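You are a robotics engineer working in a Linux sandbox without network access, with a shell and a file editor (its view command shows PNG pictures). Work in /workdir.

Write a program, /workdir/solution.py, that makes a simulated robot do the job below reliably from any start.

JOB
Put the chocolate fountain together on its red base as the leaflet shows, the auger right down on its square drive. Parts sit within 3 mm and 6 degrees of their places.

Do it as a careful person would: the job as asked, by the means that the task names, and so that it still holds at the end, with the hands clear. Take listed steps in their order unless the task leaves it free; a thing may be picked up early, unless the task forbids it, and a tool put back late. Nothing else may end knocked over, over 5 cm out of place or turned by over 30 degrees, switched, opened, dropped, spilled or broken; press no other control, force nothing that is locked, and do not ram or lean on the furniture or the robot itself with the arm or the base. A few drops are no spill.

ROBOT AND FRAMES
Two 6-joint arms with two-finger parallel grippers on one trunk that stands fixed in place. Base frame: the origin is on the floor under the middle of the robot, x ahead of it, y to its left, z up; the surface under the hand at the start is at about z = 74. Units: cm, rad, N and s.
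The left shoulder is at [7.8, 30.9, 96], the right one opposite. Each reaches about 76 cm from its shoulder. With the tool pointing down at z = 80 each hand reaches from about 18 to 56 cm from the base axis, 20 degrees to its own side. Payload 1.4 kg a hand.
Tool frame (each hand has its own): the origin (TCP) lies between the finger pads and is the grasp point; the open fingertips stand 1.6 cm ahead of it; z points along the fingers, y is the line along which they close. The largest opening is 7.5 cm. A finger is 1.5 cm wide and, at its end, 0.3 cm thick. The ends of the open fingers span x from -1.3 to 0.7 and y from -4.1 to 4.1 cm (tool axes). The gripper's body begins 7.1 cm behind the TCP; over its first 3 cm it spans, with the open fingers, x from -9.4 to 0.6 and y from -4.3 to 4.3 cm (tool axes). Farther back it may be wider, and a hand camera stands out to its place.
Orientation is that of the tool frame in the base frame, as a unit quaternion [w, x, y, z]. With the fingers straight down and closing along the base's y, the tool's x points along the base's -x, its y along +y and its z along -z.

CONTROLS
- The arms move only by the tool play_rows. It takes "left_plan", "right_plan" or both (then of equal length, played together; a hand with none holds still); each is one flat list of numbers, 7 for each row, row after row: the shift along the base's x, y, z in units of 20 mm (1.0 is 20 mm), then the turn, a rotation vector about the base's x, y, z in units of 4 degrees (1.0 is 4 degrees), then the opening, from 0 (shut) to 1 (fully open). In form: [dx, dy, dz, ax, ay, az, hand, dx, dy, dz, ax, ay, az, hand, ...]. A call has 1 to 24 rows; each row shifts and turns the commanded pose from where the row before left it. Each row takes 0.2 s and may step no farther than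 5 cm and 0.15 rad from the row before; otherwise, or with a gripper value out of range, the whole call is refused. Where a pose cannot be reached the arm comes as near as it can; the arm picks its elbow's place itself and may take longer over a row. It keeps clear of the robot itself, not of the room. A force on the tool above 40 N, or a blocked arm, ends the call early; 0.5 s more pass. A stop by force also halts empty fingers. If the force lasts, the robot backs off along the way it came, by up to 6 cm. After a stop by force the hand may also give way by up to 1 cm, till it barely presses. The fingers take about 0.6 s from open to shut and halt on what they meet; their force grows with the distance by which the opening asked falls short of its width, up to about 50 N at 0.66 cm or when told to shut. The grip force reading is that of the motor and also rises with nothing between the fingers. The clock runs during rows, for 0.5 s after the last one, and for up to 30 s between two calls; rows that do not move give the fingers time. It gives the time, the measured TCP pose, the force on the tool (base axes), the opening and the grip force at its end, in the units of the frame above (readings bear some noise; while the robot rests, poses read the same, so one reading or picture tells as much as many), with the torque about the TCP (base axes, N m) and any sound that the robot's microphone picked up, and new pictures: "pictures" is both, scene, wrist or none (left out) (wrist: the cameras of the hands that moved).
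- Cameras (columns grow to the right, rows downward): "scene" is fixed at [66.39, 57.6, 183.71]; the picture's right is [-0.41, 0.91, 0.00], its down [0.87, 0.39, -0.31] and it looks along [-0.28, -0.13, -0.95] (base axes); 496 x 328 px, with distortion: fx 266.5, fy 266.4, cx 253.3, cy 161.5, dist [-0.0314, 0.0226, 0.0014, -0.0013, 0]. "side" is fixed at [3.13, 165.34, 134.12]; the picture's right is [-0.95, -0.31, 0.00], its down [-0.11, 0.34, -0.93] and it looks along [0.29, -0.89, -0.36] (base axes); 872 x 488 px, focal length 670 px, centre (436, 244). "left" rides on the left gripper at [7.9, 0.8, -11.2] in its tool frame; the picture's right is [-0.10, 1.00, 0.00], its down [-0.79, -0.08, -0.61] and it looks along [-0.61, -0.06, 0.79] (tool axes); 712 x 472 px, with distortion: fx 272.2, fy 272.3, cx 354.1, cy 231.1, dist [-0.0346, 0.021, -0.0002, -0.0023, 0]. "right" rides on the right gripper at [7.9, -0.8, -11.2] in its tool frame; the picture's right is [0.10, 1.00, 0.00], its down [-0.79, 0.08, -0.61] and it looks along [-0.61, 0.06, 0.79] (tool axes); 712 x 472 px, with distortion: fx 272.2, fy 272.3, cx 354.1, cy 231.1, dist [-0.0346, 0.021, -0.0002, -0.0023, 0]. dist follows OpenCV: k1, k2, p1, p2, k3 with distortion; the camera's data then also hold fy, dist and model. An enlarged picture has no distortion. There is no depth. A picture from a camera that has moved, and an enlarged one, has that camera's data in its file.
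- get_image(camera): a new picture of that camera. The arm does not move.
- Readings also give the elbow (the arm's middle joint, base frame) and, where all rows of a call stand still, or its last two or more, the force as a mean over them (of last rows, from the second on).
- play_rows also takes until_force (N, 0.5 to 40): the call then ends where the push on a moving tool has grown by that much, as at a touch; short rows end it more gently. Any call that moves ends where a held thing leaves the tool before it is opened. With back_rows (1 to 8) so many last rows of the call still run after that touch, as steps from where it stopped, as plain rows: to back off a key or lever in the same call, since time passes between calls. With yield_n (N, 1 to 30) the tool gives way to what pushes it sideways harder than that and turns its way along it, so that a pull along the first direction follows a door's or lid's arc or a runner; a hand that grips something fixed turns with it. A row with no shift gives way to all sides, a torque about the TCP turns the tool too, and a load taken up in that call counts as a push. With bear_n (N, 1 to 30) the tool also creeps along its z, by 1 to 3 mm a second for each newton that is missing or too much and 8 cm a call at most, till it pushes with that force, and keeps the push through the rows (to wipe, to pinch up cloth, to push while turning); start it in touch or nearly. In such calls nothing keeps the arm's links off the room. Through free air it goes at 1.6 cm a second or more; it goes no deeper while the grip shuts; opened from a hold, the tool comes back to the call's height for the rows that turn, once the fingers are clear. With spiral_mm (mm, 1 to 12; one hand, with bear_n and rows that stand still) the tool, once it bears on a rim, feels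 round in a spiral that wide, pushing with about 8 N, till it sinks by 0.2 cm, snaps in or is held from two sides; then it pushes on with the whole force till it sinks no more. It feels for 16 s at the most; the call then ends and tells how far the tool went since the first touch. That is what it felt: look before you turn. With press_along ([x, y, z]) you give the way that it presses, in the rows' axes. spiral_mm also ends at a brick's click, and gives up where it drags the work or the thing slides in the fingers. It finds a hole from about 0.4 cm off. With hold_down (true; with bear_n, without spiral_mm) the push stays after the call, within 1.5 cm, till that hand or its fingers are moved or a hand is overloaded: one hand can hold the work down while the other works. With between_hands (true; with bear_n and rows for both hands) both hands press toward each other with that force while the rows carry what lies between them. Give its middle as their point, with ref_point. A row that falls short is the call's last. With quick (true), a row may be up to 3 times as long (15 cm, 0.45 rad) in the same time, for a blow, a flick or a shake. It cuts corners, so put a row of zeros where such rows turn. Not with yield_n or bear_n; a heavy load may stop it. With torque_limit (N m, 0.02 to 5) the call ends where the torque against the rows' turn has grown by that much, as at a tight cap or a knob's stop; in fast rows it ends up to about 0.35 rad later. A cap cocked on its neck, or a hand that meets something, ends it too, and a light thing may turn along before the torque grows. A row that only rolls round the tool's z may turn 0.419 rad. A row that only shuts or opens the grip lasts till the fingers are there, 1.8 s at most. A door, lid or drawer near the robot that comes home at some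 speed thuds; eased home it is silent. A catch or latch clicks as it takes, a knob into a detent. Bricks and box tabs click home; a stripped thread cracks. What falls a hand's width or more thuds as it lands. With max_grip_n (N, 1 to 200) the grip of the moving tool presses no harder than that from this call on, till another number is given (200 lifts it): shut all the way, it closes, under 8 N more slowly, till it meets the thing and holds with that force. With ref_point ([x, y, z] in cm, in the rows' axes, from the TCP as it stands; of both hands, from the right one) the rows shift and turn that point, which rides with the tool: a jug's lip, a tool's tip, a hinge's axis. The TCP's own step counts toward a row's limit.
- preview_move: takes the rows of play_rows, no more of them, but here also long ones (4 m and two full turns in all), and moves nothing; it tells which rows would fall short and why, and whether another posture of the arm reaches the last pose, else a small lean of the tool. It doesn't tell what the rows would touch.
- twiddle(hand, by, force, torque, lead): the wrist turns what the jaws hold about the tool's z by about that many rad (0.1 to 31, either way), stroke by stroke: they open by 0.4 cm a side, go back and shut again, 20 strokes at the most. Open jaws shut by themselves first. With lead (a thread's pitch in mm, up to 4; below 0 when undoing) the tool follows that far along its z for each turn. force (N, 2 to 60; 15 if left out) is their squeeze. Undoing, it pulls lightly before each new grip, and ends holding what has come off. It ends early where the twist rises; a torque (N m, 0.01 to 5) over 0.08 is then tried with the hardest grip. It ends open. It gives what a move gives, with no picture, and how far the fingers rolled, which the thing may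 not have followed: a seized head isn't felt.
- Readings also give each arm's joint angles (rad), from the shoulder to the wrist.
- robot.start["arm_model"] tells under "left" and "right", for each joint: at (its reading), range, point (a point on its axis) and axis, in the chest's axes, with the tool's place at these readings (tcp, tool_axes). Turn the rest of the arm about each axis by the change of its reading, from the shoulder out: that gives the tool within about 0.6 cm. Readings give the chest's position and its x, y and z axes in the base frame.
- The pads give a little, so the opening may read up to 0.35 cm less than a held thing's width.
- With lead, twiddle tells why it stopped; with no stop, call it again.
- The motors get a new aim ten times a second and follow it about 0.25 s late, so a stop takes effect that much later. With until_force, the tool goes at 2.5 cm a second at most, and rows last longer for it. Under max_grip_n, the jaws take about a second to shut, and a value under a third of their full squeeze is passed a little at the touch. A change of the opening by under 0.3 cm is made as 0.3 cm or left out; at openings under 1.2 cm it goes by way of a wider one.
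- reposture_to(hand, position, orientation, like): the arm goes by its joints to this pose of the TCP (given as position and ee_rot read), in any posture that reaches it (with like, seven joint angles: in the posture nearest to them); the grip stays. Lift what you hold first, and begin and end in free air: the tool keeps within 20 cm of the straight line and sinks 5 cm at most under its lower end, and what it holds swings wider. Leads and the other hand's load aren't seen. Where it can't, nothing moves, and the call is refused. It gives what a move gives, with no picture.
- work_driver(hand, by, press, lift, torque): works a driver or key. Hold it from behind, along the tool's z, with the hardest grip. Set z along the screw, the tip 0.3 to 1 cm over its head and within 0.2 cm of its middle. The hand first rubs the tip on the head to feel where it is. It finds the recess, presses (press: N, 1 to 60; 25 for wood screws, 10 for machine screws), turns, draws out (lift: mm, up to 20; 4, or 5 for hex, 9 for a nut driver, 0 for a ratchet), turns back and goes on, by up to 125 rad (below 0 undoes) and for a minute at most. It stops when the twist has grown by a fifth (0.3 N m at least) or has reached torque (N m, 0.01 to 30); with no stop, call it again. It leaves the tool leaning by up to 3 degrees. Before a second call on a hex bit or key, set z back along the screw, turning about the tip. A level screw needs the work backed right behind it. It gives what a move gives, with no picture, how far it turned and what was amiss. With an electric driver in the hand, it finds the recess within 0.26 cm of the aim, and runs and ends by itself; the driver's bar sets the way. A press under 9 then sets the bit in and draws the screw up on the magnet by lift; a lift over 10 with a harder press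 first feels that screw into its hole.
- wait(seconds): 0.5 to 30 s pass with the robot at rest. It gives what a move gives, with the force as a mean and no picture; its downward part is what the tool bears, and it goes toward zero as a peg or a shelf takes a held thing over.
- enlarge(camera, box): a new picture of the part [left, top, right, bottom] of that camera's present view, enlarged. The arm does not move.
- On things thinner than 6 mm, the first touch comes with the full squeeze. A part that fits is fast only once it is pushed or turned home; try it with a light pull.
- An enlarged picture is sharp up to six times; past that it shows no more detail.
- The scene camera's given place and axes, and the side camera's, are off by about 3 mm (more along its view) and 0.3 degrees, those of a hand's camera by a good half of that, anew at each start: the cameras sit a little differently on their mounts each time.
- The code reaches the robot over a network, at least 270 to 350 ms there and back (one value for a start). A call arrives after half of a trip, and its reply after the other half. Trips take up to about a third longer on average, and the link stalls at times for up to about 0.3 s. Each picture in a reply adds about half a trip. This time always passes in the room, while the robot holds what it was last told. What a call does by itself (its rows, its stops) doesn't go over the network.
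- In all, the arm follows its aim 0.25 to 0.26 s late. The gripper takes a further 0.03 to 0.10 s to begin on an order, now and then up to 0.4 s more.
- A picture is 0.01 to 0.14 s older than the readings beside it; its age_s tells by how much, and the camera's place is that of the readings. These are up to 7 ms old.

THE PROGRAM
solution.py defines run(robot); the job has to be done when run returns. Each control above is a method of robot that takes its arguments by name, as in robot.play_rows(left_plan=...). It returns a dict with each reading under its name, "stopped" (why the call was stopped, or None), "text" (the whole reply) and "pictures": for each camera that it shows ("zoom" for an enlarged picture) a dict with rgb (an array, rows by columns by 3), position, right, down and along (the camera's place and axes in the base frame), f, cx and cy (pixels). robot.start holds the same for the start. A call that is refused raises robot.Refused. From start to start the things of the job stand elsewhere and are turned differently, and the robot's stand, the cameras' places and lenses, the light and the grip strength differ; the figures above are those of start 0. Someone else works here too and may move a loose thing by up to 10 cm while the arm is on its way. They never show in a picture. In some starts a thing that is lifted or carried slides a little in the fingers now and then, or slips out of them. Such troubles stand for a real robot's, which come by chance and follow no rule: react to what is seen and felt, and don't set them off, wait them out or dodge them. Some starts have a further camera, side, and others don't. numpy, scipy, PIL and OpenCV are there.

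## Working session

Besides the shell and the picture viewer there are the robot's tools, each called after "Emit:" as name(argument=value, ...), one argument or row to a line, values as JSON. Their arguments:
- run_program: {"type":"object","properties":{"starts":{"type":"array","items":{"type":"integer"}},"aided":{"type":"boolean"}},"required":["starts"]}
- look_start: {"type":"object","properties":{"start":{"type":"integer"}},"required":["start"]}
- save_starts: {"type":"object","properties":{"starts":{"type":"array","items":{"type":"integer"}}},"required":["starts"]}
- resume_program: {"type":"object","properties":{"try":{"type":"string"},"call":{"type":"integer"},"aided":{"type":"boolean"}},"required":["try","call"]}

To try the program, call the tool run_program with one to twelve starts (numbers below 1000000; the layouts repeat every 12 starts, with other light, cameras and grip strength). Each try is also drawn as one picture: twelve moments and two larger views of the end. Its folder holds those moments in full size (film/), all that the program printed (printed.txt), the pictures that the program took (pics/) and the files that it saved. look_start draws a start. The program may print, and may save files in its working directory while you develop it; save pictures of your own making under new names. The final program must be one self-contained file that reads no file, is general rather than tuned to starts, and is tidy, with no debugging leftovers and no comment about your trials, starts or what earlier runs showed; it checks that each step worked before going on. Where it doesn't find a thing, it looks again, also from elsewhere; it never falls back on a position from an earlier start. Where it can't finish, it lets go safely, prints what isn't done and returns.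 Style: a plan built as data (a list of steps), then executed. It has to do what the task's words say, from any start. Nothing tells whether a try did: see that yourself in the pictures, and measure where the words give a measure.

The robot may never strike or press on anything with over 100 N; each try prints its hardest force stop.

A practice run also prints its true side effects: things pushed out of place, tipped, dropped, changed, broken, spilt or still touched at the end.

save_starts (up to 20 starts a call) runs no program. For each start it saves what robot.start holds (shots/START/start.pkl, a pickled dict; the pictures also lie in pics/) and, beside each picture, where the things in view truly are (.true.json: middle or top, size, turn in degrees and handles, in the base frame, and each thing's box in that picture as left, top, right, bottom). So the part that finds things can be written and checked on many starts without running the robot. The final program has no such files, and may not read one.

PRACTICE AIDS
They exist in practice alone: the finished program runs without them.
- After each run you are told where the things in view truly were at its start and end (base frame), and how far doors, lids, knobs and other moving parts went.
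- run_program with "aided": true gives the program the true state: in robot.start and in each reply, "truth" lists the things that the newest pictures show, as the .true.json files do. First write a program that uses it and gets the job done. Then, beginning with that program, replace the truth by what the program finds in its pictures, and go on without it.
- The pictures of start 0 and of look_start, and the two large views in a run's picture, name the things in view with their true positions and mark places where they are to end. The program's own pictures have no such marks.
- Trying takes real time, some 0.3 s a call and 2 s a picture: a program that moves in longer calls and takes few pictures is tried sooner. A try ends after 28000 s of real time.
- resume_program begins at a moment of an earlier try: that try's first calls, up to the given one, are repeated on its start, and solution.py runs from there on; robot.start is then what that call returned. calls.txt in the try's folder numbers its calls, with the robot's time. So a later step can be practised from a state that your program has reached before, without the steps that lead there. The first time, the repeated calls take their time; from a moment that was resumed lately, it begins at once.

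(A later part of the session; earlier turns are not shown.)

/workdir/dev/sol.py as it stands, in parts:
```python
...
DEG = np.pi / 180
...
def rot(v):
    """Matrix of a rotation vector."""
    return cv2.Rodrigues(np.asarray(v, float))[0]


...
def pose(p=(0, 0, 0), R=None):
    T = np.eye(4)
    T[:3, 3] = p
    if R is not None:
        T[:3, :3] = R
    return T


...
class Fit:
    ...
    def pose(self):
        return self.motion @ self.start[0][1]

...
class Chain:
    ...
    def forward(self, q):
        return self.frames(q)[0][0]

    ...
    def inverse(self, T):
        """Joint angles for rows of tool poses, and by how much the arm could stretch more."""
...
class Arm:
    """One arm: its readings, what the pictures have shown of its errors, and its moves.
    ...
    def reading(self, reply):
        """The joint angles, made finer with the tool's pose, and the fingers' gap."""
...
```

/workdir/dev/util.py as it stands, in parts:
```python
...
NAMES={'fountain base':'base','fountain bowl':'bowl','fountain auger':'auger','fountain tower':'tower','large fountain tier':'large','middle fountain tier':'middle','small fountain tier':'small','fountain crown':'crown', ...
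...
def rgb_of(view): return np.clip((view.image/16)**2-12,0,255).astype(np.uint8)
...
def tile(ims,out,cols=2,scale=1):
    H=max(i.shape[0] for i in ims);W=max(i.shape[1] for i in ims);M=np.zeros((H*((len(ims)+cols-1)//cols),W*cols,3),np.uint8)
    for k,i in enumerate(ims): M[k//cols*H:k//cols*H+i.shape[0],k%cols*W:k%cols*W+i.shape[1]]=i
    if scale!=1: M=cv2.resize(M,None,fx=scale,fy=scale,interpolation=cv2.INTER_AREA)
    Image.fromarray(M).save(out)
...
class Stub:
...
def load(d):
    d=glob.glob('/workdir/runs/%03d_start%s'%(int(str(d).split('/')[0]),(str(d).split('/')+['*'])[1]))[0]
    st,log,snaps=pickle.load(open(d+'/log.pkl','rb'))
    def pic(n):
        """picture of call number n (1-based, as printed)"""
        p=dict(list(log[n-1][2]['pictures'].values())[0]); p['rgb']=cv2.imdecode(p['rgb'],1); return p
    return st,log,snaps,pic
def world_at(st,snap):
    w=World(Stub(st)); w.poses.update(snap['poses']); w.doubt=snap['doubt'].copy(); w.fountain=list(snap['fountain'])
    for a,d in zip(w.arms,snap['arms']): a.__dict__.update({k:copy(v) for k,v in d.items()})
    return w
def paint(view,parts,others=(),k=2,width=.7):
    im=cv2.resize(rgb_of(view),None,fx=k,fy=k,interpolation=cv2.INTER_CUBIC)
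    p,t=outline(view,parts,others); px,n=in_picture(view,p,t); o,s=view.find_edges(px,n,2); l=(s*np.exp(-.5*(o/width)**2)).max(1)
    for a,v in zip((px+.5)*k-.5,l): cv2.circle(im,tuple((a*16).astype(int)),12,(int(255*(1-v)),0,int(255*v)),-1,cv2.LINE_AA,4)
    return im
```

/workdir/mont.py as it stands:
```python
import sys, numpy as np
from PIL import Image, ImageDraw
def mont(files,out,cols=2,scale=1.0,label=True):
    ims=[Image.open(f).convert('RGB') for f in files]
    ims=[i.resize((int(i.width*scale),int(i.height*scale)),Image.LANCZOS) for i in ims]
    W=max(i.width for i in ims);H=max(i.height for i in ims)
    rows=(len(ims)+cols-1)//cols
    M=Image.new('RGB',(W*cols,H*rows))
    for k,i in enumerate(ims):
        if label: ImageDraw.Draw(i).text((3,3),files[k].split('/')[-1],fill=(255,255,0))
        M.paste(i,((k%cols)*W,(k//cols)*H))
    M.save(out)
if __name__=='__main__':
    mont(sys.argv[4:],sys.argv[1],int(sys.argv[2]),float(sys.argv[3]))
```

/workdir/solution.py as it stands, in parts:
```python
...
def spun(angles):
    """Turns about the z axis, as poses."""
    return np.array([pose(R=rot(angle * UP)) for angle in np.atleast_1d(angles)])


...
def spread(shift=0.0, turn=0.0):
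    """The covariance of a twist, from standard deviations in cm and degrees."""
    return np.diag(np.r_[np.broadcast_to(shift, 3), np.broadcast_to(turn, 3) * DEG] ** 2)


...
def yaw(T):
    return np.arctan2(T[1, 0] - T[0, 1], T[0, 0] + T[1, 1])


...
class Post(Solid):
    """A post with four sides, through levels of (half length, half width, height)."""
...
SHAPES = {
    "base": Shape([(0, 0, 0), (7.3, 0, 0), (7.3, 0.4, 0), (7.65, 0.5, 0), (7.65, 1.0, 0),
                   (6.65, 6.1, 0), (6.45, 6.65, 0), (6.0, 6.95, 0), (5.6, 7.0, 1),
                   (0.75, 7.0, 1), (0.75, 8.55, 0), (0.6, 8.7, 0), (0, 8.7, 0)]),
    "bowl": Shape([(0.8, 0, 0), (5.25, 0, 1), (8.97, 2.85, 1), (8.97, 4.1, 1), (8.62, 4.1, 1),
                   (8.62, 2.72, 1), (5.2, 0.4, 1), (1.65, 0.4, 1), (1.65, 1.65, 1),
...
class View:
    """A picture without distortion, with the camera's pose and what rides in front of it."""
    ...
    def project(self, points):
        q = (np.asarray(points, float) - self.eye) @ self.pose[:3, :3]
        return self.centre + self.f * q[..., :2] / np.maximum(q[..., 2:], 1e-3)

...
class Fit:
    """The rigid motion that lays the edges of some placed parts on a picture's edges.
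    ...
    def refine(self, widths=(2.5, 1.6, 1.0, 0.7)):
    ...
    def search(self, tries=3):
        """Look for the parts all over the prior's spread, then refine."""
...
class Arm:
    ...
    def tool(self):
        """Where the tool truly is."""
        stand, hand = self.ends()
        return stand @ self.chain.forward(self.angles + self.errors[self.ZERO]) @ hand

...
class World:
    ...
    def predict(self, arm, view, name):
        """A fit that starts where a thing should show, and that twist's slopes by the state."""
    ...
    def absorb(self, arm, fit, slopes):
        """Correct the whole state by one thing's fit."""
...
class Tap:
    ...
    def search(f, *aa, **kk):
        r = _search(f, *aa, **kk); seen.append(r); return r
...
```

View /workdir/pics/m.png

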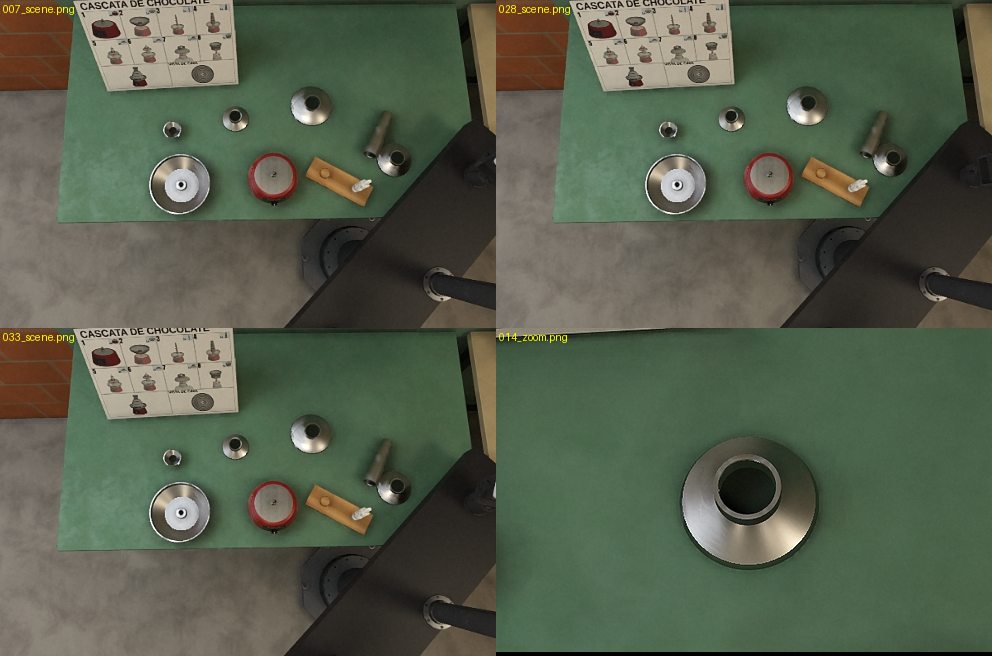

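```bash
cd /workdir && f=runs/015_start0/printed.txt; grep -A6 "look 47 " $f | cut -c1-220; grep -A3 "hunt 5[67]" $f | cut -c1-200;  sed -n '/^seat 223/,/^let_go 299/p' $f | grep -v "  look" | cut -c1-150 | sed 's/held middle//'
```

```text
  look 47 l w5.49 [34.9, 73.0, 76.4] corr [-0.01, 0.02, -0.03] 0.01deg bowl:0.73/529
  look 50 l w3.22 [34.5, 72.3, 78.0] corr [0.0, 0.0, 0.0] 0.00deg bowl:0.73/525
      held bowl off seat [-3.41, 20.18, -5.33] moved [-0.12, 0.07, 0.03] 0.2deg err[-0.36, 0.59, 0.02] tilt 1.9/2 | err[-0.48, 0.7, 0.0]
seat 50 t=89 left bowl
   STOPPED 51 stopped in row 9 (left hand): the held thing left the tool; the commanded pose is now the measured one | time_s: 93.9
left_position: [34.75, 65.2, 90.29]
left_ee_rot: [0.282, -0.583, 0.729, 0.223]
  hunt 57 bowl True 1.8s [([33.0, 70.0], np.float64(0.78))] err[-0.4, 0.83, -0.05] tilt 0.0/0
take 57 t=106 bowl left t38 c1.6 touch(0.7, 0, 1.6)
  look 60 l w5.51 [32.6, 69.1, 82.3] corr [0.06, 0.01, -0.07] 0.20deg bowl:0.75/514 crown:0.73/85 base:0.79/77
  look 62 l w5.51 [33.0, 69.0, 78.4] corr [-0.01, -0.02, 0.06] 0.06deg bowl:0.71/557 base:0.78/79 crown:0.86/67
seat 223 t=388 left middle
       off seat [-7.9, -6.38, 15.25] moved [0.0, 0.0, -0.0] 0.1deg err[-0.32, 0.82, 0.11] tilt 0.1/0 | err[-0.37, 0.86, 0.04]
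align 227 t=400 left  25.75 0.2
       off seat [-0.15, -0.15, 11.75] moved [-0.0, -0.01, -0.0] 0.1deg err[-0.3, 0.84, 0.01] tilt 0.7/1 | err[-0.39, 0.85, 0.04]
lower 229 t=402 left middle  24.6
lower 230 t=404 left middle  18.1
align 235 t=413 left  18.1 0.08
       off seat [-0.17, -0.1, 3.56] moved [0.01, 0.0, -0.0] 0.1deg err[-0.4, 0.78, 0.03] tilt 0.5/1 | err[-0.37, 0.85, 0.04]
lower 241 t=420 left middle  16.95
       off seat [0.36, 0.17, 3.09] moved [-0.02, -0.02, 0.01] 0.4deg err[-0.39, 0.76, -0.05] tilt 0.7/1 | err[-0.37, 0.75, 0.04]
wiggle 243 t=422 [38.06, 52.7, 90.96] 0.13 0
       off seat [0.55, 0.37, 3.16] moved [-0.0, 0.01, -0.01] 0.3deg err[-0.39, 0.77, -0.08] tilt 1.4/1 | err[-0.57, 0.75, -0.07]
wiggle 245 t=428 [38.09, 52.72, 90.96] 0.2 0
       off seat [0.3, 0.11, 3.05] moved [-0.02, -0.02, 0.01] 0.3deg err[-0.44, 0.85, 0.01] tilt 0.3/0 | err[-0.39, 0.76, 0.03]
wiggle 247 t=434 [38.07, 52.74, 90.96] 0.27 0
       off seat [0.5, 0.34, 3.17] moved [0.0, 0.0, -0.01] 0.1deg err[-0.43, 0.77, -0.07] tilt 1.4/1 | err[-0.6, 0.76, -0.07]
wiggle 249 t=441 [38.09, 52.76, 90.96] 0.34 0
       off seat [0.2, 0.11, 3.03] moved [-0.02, -0.02, 0.01] 0.3deg err[-0.42, 0.76, -0.0] tilt 0.4/0 | err[-0.39, 0.83, 0.03]
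wiggle 251 t=447 [38.09, 52.74, 90.96] 0.41 0
       off seat [0.36, 0.27, 3.13] moved [-0.01, -0.0, -0.01] 0.3deg err[-0.46, 0.82, -0.0] tilt 1.2/1 | err[-0.48, 0.75, 0.03]
SETBACK the middle does not go down
seat 253 t=453 left middle
       off seat [-7.6, -6.35, 15.48] moved [0.01, 0.02, -0.0] 0.1deg err[-0.37, 0.82, 0.05] tilt 0.4/1 | err[-0.37, 0.86, 0.03]
align 256 t=462 left  25.75 0.2
       off seat [0.05, 0.06, 12.16] moved [-0.01, -0.0, 0.0] 0.0deg err[-0.35, 0.92, 0.02] tilt 0.1/0 | err[-0.38, 0.85, 0.03]
lower 258 t=465 left middle  24.6
lower 259 t=467 left middle  18.1
align 264 t=477 left  18.1 0.08
       off seat [0.04, 0.04, 3.73] moved [0.0, -0.01, 0.0] 0.1deg err[-0.36, 0.8, -0.0] tilt 0.1/0 | err[-0.37, 0.85, 0.03]
lower 265 t=477 left middle  16.95
       off seat [0.4, 0.27, 3.11] moved [-0.01, -0.01, -0.01] 0.3deg err[-0.4, 0.83, -0.02] tilt 0.9/1 | err[-0.45, 0.76, 0.03]
wiggle 267 t=480 [38.13, 52.77, 90.97] 0.13 0
       off seat [0.48, 0.3, 3.16] moved [-0.01, -0.01, -0.0] 0.3deg err[-0.4, 0.77, -0.07] tilt 0.9/1 | err[-0.56, 0.76, -0.07]
wiggle 269 t=486 [38.14, 52.79, 90.97] 0.2 0
       off seat [0.35, 0.23, 3.07] moved [-0.03, -0.03, 0.0] 0.9deg err[-0.41, 0.83, -0.06] tilt 0.4/0 | err[-0.45, 0.76, 0.03]
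wiggle 271 t=492 [38.15, 52.79, 90.97] 0.27 0
       off seat [0.43, 0.24, 3.12] moved [0.01, 0.02, 0.0] 0.1deg err[-0.46, 0.82, -0.01] tilt 1.5/1 | err[-0.46, 0.77, -0.07]
wiggle 273 t=499 [38.14, 52.81, 90.97] 0.34 0
       off seat [0.26, 0.11, 3.05] moved [-0.02, -0.03, -0.0] 0.4deg err[-0.42, 0.81, 0.02] tilt 0.3/0 | err[-0.37, 0.77, 0.03]
wiggle 275 t=505 [38.12, 52.81, 90.97] 0.41 0
       off seat [0.51, 0.33, 3.17] moved [0.0, 0.01, 0.0] 0.1deg err[-0.46, 0.82, -0.07] tilt 1.6/1 | err[-0.57, 0.76, -0.07]
SETBACK the middle does not go down
seat 277 t=511 left middle
       off seat [-7.58, -6.45, 15.39] moved [-0.01, -0.0, 0.0] 0.1deg err[-0.31, 0.85, 0.05] tilt 0.3/0 | err[-0.35, 0.86, 0.03]
align 280 t=521 left  25.75 0.2
       off seat [0.22, 0.04, 12.28] moved [-0.0, -0.01, 0.0] 0.0deg err[-0.34, 0.92, 0.04] tilt 0.5/0 | err[-0.37, 0.85, 0.03]
lower 282 t=524 left middle  24.6
lower 283 t=526 left middle  18.1
align 288 t=536 left  18.1 0.08
       off seat [0.07, 0.04, 3.63] moved [-0.01, -0.02, -0.01] 0.2deg err[-0.41, 0.8, -0.0] tilt 0.3/0 | err[-0.35, 0.84, 0.03]
lower 294 t=542 left middle  16.95
       off seat [-0.05, 0.01, 2.34] moved [0.01, 0.02, 0.0] 0.2deg err[-0.33, 0.86, 0.01] tilt 0.1/0 | err[-0.35, 0.83, 0.03]
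lower 296 t=544 left middle  14.3
       off seat [0.04, 0.04, 0.04] moved [0.0, -0.0, 0.0] 0.0deg err[-0.35, 0.8, 0.01] tilt 0.2/0 | err[-0.37, 0.83, 0.03]
let_go 299 t=549 left
```

```bash
cd /workdir && cat > dev/an18.py <<'EOF'
from util import *
st,log,snaps,pic=load(sys.argv[1]); a,b=int(sys.argv[2]),int(sys.argv[3]); names=sys.argv[4:]
for i in range(a-1,b):
    n,k,r=log[i]
    if n=='play_rows':
        s='left' if 'left_plan' in k else 'right'; print(i+1,len(k[s+'_plan'])//7,'rows',r[s+'_position'],'F',r[s+'_wrist_force'],'w',r[s+'_width'],r['stopped'] or '')
    else: print(i+1,'     ',[(NAMES[t['name']],t['centre'],t['tilt']) for t in r.get('truth') or [] if NAMES.get(t['name']) in names])
EOF
python3 dev/an18.py 15/0 238 253 middle tower; python3 mont.py pics/m.png 2 0.6 runs/015_start0/look0243.jpg runs/015_start0/look0249.jpg
```

```text
238 1 rows [38.28, 51.58, 95.74] F [-0.2, -0.1, 2.8] w 4.48 
239 1 rows [38.29, 51.63, 95.68] F [0.1, 0.1, 0.9] w 4.48 
240 1 rows [38.52, 51.78, 95.88] F [-4.3, -4.6, -2.9] w 4.48 
241 1 rows [38.56, 51.65, 95.95] F [0.4, 0.3, -2.5] w 4.48 
242 5 rows [38.75, 51.94, 95.3] F [-0.6, -1.1, 4.0] w 4.48 
243       [('tower', [38.5, 51.9, 89.1], 0), ('middle', [38.8, 52.1, 93.2], 1)]
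244 20 rows [38.95, 52.11, 95.39] F [-3.6, -4.4, 0.3] w 4.48 
245       [('tower', [38.7, 52.0, 89.2], 2), ('middle', [39.0, 52.3, 93.3], 1)]
246 20 rows [38.78, 51.87, 95.26] F [-3.2, -2.1, 1.3] w 4.48 
247       [('tower', [38.5, 51.9, 89.1], 0), ('middle', [38.8, 52.0, 93.1], 0)]
248 20 rows [38.95, 52.1, 95.42] F [3.8, 0.3, 1.6] w 4.48 
249       [('tower', [38.7, 52.0, 89.2], 2), ('middle', [39.0, 52.3, 93.3], 1)]
250 20 rows [38.62, 51.98, 95.25] F [4.5, 1.2, 1.4] w 4.48 
251       [('tower', [38.5, 51.9, 89.1], 0), ('middle', [38.7, 52.1, 93.1], 0)]
252 20 rows [38.82, 52.06, 95.38] F [5.1, 0.7, 2.0] w 4.48 
253       [('tower', [38.6, 52.0, 89.1], 1), ('middle', [38.9, 52.2, 93.2], 1)]
```

View /workdir/pics/m.png

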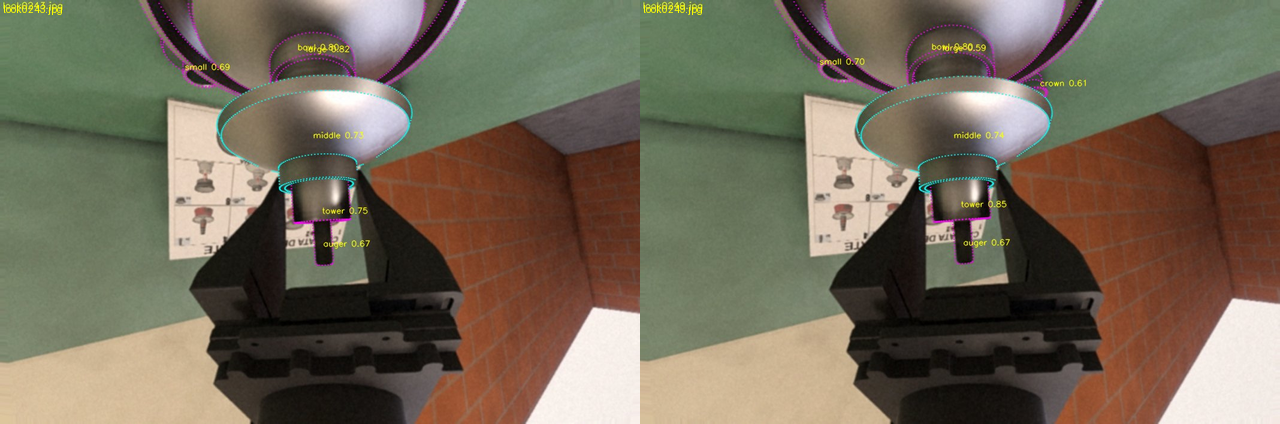

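```bash
cd /workdir && cat > dev/an19.py <<'EOF'
from util import *
st,log,snaps,pic=load(sys.argv[1]); a,b=int(sys.argv[2]),int(sys.argv[3])
arm=Arm(Stub(st),'left'); C=arm.chain.forward(arm.q); q0=arm.q; aim0=arm.q
for i,(n,k,r) in enumerate(log):
    if n=='play_rows' and 'left_plan' in k:
        for row in np.reshape(k['left_plan'],(-1,7)): C=pose(C[:3,3]+2*row[:3],rot(row[3:6]*4*DEG)@C[:3,:3])
        q,_=arm.reading(r)
        if r['stopped']: C=arm.chain.forward(q)
        aim=arm.chain.inverse(C)[0][0]
        if a<=i+1<=b: print(i+1,len(k['left_plan'])//7,'dq',np.round((q-q0)*1e3).astype(int),'aim-q',np.round((aim-q)*1e3,1),'dp',np.round((arm.chain.forward(q)-arm.chain.forward(q0))[:3,3]*10,1))
        q0=q
EOF
python3 dev/an19.py 15/0 140 163; echo; python3 dev/an19.py 15/0 229 242;echo;  python3 dev/an19.py 15/0 258 266; echo; python3 dev/an19.py 15/0 283 298
```

```text
141 5 dq [  6 -16  59 -52   7   2] aim-q [ -2.1 -23.    2.2 -29.3   3.6   2. ] dp [ 1.8 -0.2 -9.3]
142 1 dq [-4 -2 -3 -6 -3  1] aim-q [ -7.9 -20.9 -21.3 -27.5 -13.6   1.4] dp [0.4 1.5 2.6]
143 5 dq [  0 -11  57 -44   1  -1] aim-q [ -8.1 -22.7   5.1 -31.3 -14.8   1.9] dp [  0.1   0.4 -11.5]
144 5 dq [ -2 -15  72 -56  -3  -1] aim-q [ -7.2 -20.7   2.6 -31.5 -12.    3. ] dp [ -0.5  -0.  -14.3]
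145 5 dq [ -3 -10  59 -51  -2   0] aim-q [ -4.9 -20.6   4.5 -32.1 -10.2   2.8] dp [ -0.3   0.9 -12.1]
146 5 dq [  5  -7  62 -54   0   0] aim-q [ -1.4 -21.1   1.  -29.5 -10.6   2.3] dp [  1.2  -1.7 -13.9]
147 5 dq [  0  -4  51 -48  -1  -2] aim-q [ -1.2 -20.9   5.7 -33.4  -9.7   4.2] dp [  0.2   0.2 -11.8]
148 5 dq [ -1  -4  57 -58   0   0] aim-q [ -0.2 -16.5   1.3 -27.1  -9.6   4.4] dp [  0.1   0.5 -12.8]
149 5 dq [ -4   4  53 -55   1   4] aim-q [ -7.4   5.4  -0.6 -23.6 -10.5  -0.1] dp [ -0.3   1.6 -14.4]
150 5 dq [ -1   6  46 -50  -2  -5] aim-q [ -6.9   3.2   1.3 -26.  -12.7 -11.8] dp [ -0.1   0.4 -13.4]
151 5 dq [ -1   7  43 -51  -1  -1] aim-q [ -6.5   1.4   4.1 -27.8 -11.8 -10.7] dp [  0.1   0.6 -12.5]
152 5 dq [ -1   8  44 -53  -1  -1] aim-q [ -5.4   2.1   4.3 -27.6 -10.4 -10.2] dp [  0.    0.3 -12.6]
153 5 dq [ -1  15  41 -54   0  -1] aim-q [ -4.3  -1.5   5.2 -26.8 -10.2  -9.2] dp [  0.2   0.7 -13.7]
154 5 dq [  3  13  40 -53  -5  -2] aim-q [  0.7  -0.    5.3 -28.   -5.4  -7.1] dp [  1.   -1.6 -12.6]
155 5 dq [  1   9  22 -29   5  -2] aim-q [ -0.1   2.3   8.4 -35.3   5.   -5.5] dp [-0.8  0.3 -7.7]
157 1 dq [ 0  0  5 -8 -2 -1] aim-q [  0.2   2.1   4.  -30.    6.7  -4.4] dp [ 0.4 -0.  -0.7]
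158 1 dq [ 2  1  3 -5  5  0] aim-q [ -1.1   0.9   1.3 -26.4   3.8  -4.3] dp [ 0.2  0.3 -0.7]
159 1 dq [-1  1 -6  2 -1  0] aim-q [  0.2  -0.  -17.5 -28.6   5.2  -4.2] dp [0.8 0.9 1.5]
160 5 dq [  1  18  35 -49   3   2] aim-q [ -1.2  -0.3   4.5 -27.6   2.6  -5.8] dp [ -0.5  -0.6 -13.1]
162 5 dq [ -9  11  19 -33 -10  -2] aim-q [ -5.3   5.9   7.9 -33.5  -7.5  -3.8] dp [-0.8  1.8 -6.6]

229 1 dq [ -3  -4  29 -30  -9  -8] aim-q [ -5.2 -19.3   5.3 -17.1  -8.2  -9. ] dp [ 0.4 -0.  -5.6]
230 5 dq [ -3  -5  50 -51   3  -2] aim-q [ -2.4 -16.2   2.1 -15.2   7.2  -7.3] dp [ -0.9   1.7 -10.7]
231 5 dq [  8  12  40 -41   3  -1] aim-q [  0.1  -0.   15.7 -29.6   4.5  -6.4] dp [  2.   -1.9 -14.3]
232 5 dq [ -5  -5  60 -61  -3   1] aim-q [ -6.7 -18.1   4.1 -20.4 -10.3  -7. ] dp [ -1.6   0.8 -13.1]
233 5 dq [ -1  15  39 -48   0  -2] aim-q [ -6.4   0.5  10.7 -24.7 -10.4  -5.3] dp [  0.5   1.  -14.2]
234 5 dq [ -1  10  42 -54  -1   0] aim-q [ -5.8   0.5  12.8 -23.9 -11.   -5.1] dp [  0.5   0.7 -12.3]
235 5 dq [  2   7  41 -48   0  -1] aim-q [ -7.4   3.2  11.  -26.2 -11.8  -3.9] dp [ -0.4  -0.9 -11.8]
237 1 dq [ 0  0  1 -1  0  0] aim-q [ -7.3   3.1  10.  -22.3 -11.8  -3.9] dp [-0.1  0.  -0.3]
238 1 dq [0 0 0 0 0 0] aim-q [ -7.3   3.    9.8 -26.5 -11.8  -3.9] dp [ 0.   0.  -0.1]
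239 1 dq [ 0  0  4 -7  2  1] aim-q [ -6.8   2.7   6.  -23.9 -13.5  -5.1] dp [ 0.1  0.5 -0.6]
240 1 dq [-3  2 -5 -6 -9 -3] aim-q [ -3.4   0.3 -20.2 -17.5  -4.6  -1.8] dp [2.3 1.5 2. ]
241 1 dq [ 8 -1 -2  4 12  7] aim-q [  1.5 -21.  -18.6   5.    3.4   2.9] dp [ 0.4 -1.2  0.7]
242 5 dq [ -7  11  24 -47  -7   2] aim-q [ -4.4   7.4  19.9 -22.8  -7.7   1.2] dp [ 1.9  2.9 -6.6]

258 5 dq [ -5 -10  43 -37  -5   0] aim-q [ -0.7 -13.2   0.4 -18.   -8.1  -6.9] dp [-2.   0.1 -8.2]
259 5 dq [  8  12  37 -45   3  -3] aim-q [  1.5   1.2   7.9 -17.9   7.2  -4.1] dp [  3.6  -0.6 -12.5]
260 5 dq [ -8  -2  49 -44  -2  -3] aim-q [  1.2 -20.2  11.1 -28.2   9.   -0.7] dp [ -3.    1.9 -12.3]
261 5 dq [ 10  -3  53 -56   9   5] aim-q [ -1.3 -17.1   6.  -24.1  -0.3   4.3] dp [  1.1  -2.5 -11.4]
262 6 dq [ -7  14  46 -56  -9   0] aim-q [ -3.7   7.2   5.1 -21.1  -8.8   3.9] dp [ -0.    1.4 -15.3]
263 5 dq [ -1  12  40 -51   0  -1] aim-q [ -3.3   4.9   7.9 -23.7  -8.6   4.5] dp [  0.1   0.4 -13.1]
264 5 dq [ -2  10  39 -53  -3  -3] aim-q [ -1.9   7.4   8.1 -22.3  -5.9   7.3] dp [  0.1   0.6 -11.2]
266 5 dq [  3  14  22 -53   4   3] aim-q [  3.5  10.   17.1 -15.4   6.5   3.9] dp [ 4.1  1.6 -6.2]

283 5 dq [ -2  -3  50 -45  -1  -2] aim-q [ -5.7 -23.2  11.2 -26.5 -13.2  -7.8] dp [ -1.5  -0.1 -12.4]
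284 5 dq [ -1   0  51 -58  -2  -1] aim-q [ -5.1 -23.6  11.2 -22.9 -12.2  -6.5] dp [  0.6   0.3 -12. ]
285 6 dq [ -1   8  54 -62  -3  -1] aim-q [ -4.3   1.9   3.9 -13.7  -9.2  -5. ] dp [  0.4   0.1 -15.2]
286 5 dq [ -1   9  41 -52   0   2] aim-q [ -3.3   1.2   7.3 -15.2  -9.   -6.7] dp [  0.3   0.6 -12. ]
287 5 dq [ -1   9  46 -55  -1  -1] aim-q [ -2.2   3.3   4.  -13.9  -8.1  -6. ] dp [ -0.6  -0.  -13.2]
288 5 dq [ -1  13  39 -51   0  -1] aim-q [ -1.6   5.3   4.3 -15.1  -7.7  -5.5] dp [ -0.2   0.1 -12.2]
290 1 dq [ 4  2 -2 14  7 -1] aim-q [  1.4   3.6 -19.6   1.9   5.   -4.9] dp [-1.8 -1.4 -2. ]
291 1 dq [  1   2  -6 -14   3  -1] aim-q [  0.4   2.  -15.1 -16.3   2.2  -3.9] dp [3.7 2.2 3.9]
292 1 dq [  0  -2   4   8 -13   2] aim-q [  0.7 -22.2   7.7   7.4  -4.7  -5.8] dp [-1.  -3.2 -2.4]
293 1 dq [ 0 -2  4  2  9 -2] aim-q [  1.2 -21.    3.6   5.6   7.1  -3.7] dp [-2.3  0.8 -1. ]
294 1 dq [-1 -1 -7 10  0  1] aim-q [  2.4 -19.6 -15.2  -4.3   6.9  -4.5] dp [-0.4  0.3  1.6]
295 5 dq [  3  18  40 -63   2   0] aim-q [ -0.4   2.1   4.5 -17.8   4.7  -4.6] dp [  1.4   0.  -12.9]
297 5 dq [ -1  24  37 -60  -3  -2] aim-q [  1.    1.3   6.2 -16.6   7.7  -2.8] dp [  0.5   0.4 -14. ]
298 5 dq [ -4  16  28 -47   1  -1] aim-q [ -4.6   6.4   9.9 -22.    6.3  -2.3] dp [-0.8  1.8 -9.4]
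```

```bash
cd /workdir; ls -la --time-style=full-iso runs/015_start8/{solution.py,log.pkl,pics/000_scene.png,pics/007_scene.png,film.png} runs/015_start0/{solution.py,log.pkl,pics/000_scene.png,pics/00?_scene.png,film.png} runs/014_start1/{solution.py,film.png} | cut -c30-; cat > dev/an20.py <<'EOF'
from util import *
st,log,snaps,pic=load('15/0')
n,side,sn=[s for s in snaps if s[0]<91][-1]
w=world_at(st,sn); a=w.arms[0]
v=View(pic(91)); v.pose=a.tool@a.mount
for name in('bowl',):
    f,s=w.predict(a,v,name); f=f.search(); w.absorb(a,f,s)
z=View(pic(92)); z.pose=v.pose
B=w.poses['bowl']; f=Fit(z,[(SHAPES['bowl'],B)],spread([.2,.2,.02],.1)).search(); B=f.pose; print(f.support,f.twist)
T=pose([*B[:2,3],B[2,3]+1.7])
best=[]
for h,top,z1,z2 in product((.36,.4,.44),(.14,.17,.2),(.7,.8,.9,1.0),(1.4,1.5)):
    S=Post([(h,h,0.05),(h,h,z1),(top,top,z2)])
    g=max((Fit(z,[(S,T@spun(y*DEG)[0])],spread([.03,.03,.01],[.1,.1,4])).refine() for y in(7,)),key=lambda g:g.merit); best.append((g.merit,h,top,z1,z2,g))
best.sort(key=lambda b:-b[0])
for b in best[:6]: print(np.round(b[:5],2),yaw(b[5].pose)/DEG,b[5].twist)
im=paint(z,best[0][5].parts,k=3); c=(z.project(T[:3,3])*3).astype(int); raw=cv2.resize(rgb_of(z),None,fx=3,fy=3,interpolation=cv2.INTER_CUBIC)
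tile([x[c[1]-200:c[1]+300,c[0]-250:c[0]+250] for x in(im,raw)],'/workdir/pics/m.png',2)
EOF
rm pics/m.png; python3 dev/an20.py
```

```text
4603 1970-01-01 00:00:00.000000000 +0000 runs/014_start1/film.png
1596 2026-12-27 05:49:06.557829001 +0000 runs/014_start1/solution.py
9775 1970-01-01 00:00:00.000000000 +0000 runs/015_start0/film.png
8182 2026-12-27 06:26:38.673153083 +0000 runs/015_start0/log.pkl
5703 1970-01-01 00:00:00.000000000 +0000 runs/015_start0/pics/000_scene.png
5703 1970-01-01 00:00:00.000000000 +0000 runs/015_start0/pics/000_scene.png
4031 1970-01-01 00:00:00.000000000 +0000 runs/015_start0/pics/008_scene.png
3148 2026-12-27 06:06:40.701642823 +0000 runs/015_start0/solution.py
2088 1970-01-01 00:00:00.000000000 +0000 runs/015_start8/film.png
2300 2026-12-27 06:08:07.794997237 +0000 runs/015_start8/log.pkl
7797 1970-01-01 00:00:00.000000000 +0000 runs/015_start8/pics/000_scene.png
2311 1970-01-01 00:00:00.000000000 +0000 runs/015_start8/pics/007_scene.png
3148 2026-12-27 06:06:40.874979347 +0000 runs/015_start8/solution.py
0.8591208198131988 [-0.01 -0.03  0.05 -0.    0.    0.  ]
[0.66 0.4  0.17 1.   1.5 ] 7.102120915137781 [ 0.03 -0.03  0.   -0.    0.    0.  ]
[0.63 0.4  0.2  1.   1.4 ] 6.8834182799021395 [ 0.03 -0.03  0.   -0.    0.   -0.  ]
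[0.63 0.4  0.14 1.   1.5 ] 6.776991894591611 [ 0.03 -0.03  0.   -0.    0.   -0.  ]
[0.62 0.4  0.2  1.   1.5 ] 6.993118730039658 [ 0.03 -0.03  0.   -0.    0.   -0.  ]
[0.6  0.4  0.14 0.9  1.5 ] 6.622773969251916 [ 0.07 -0.01  0.   -0.    0.   -0.01]
[0.59 0.4  0.17 0.9  1.4 ] 6.965853374740631 [ 0.07 -0.01  0.   -0.   -0.   -0.  ]
```

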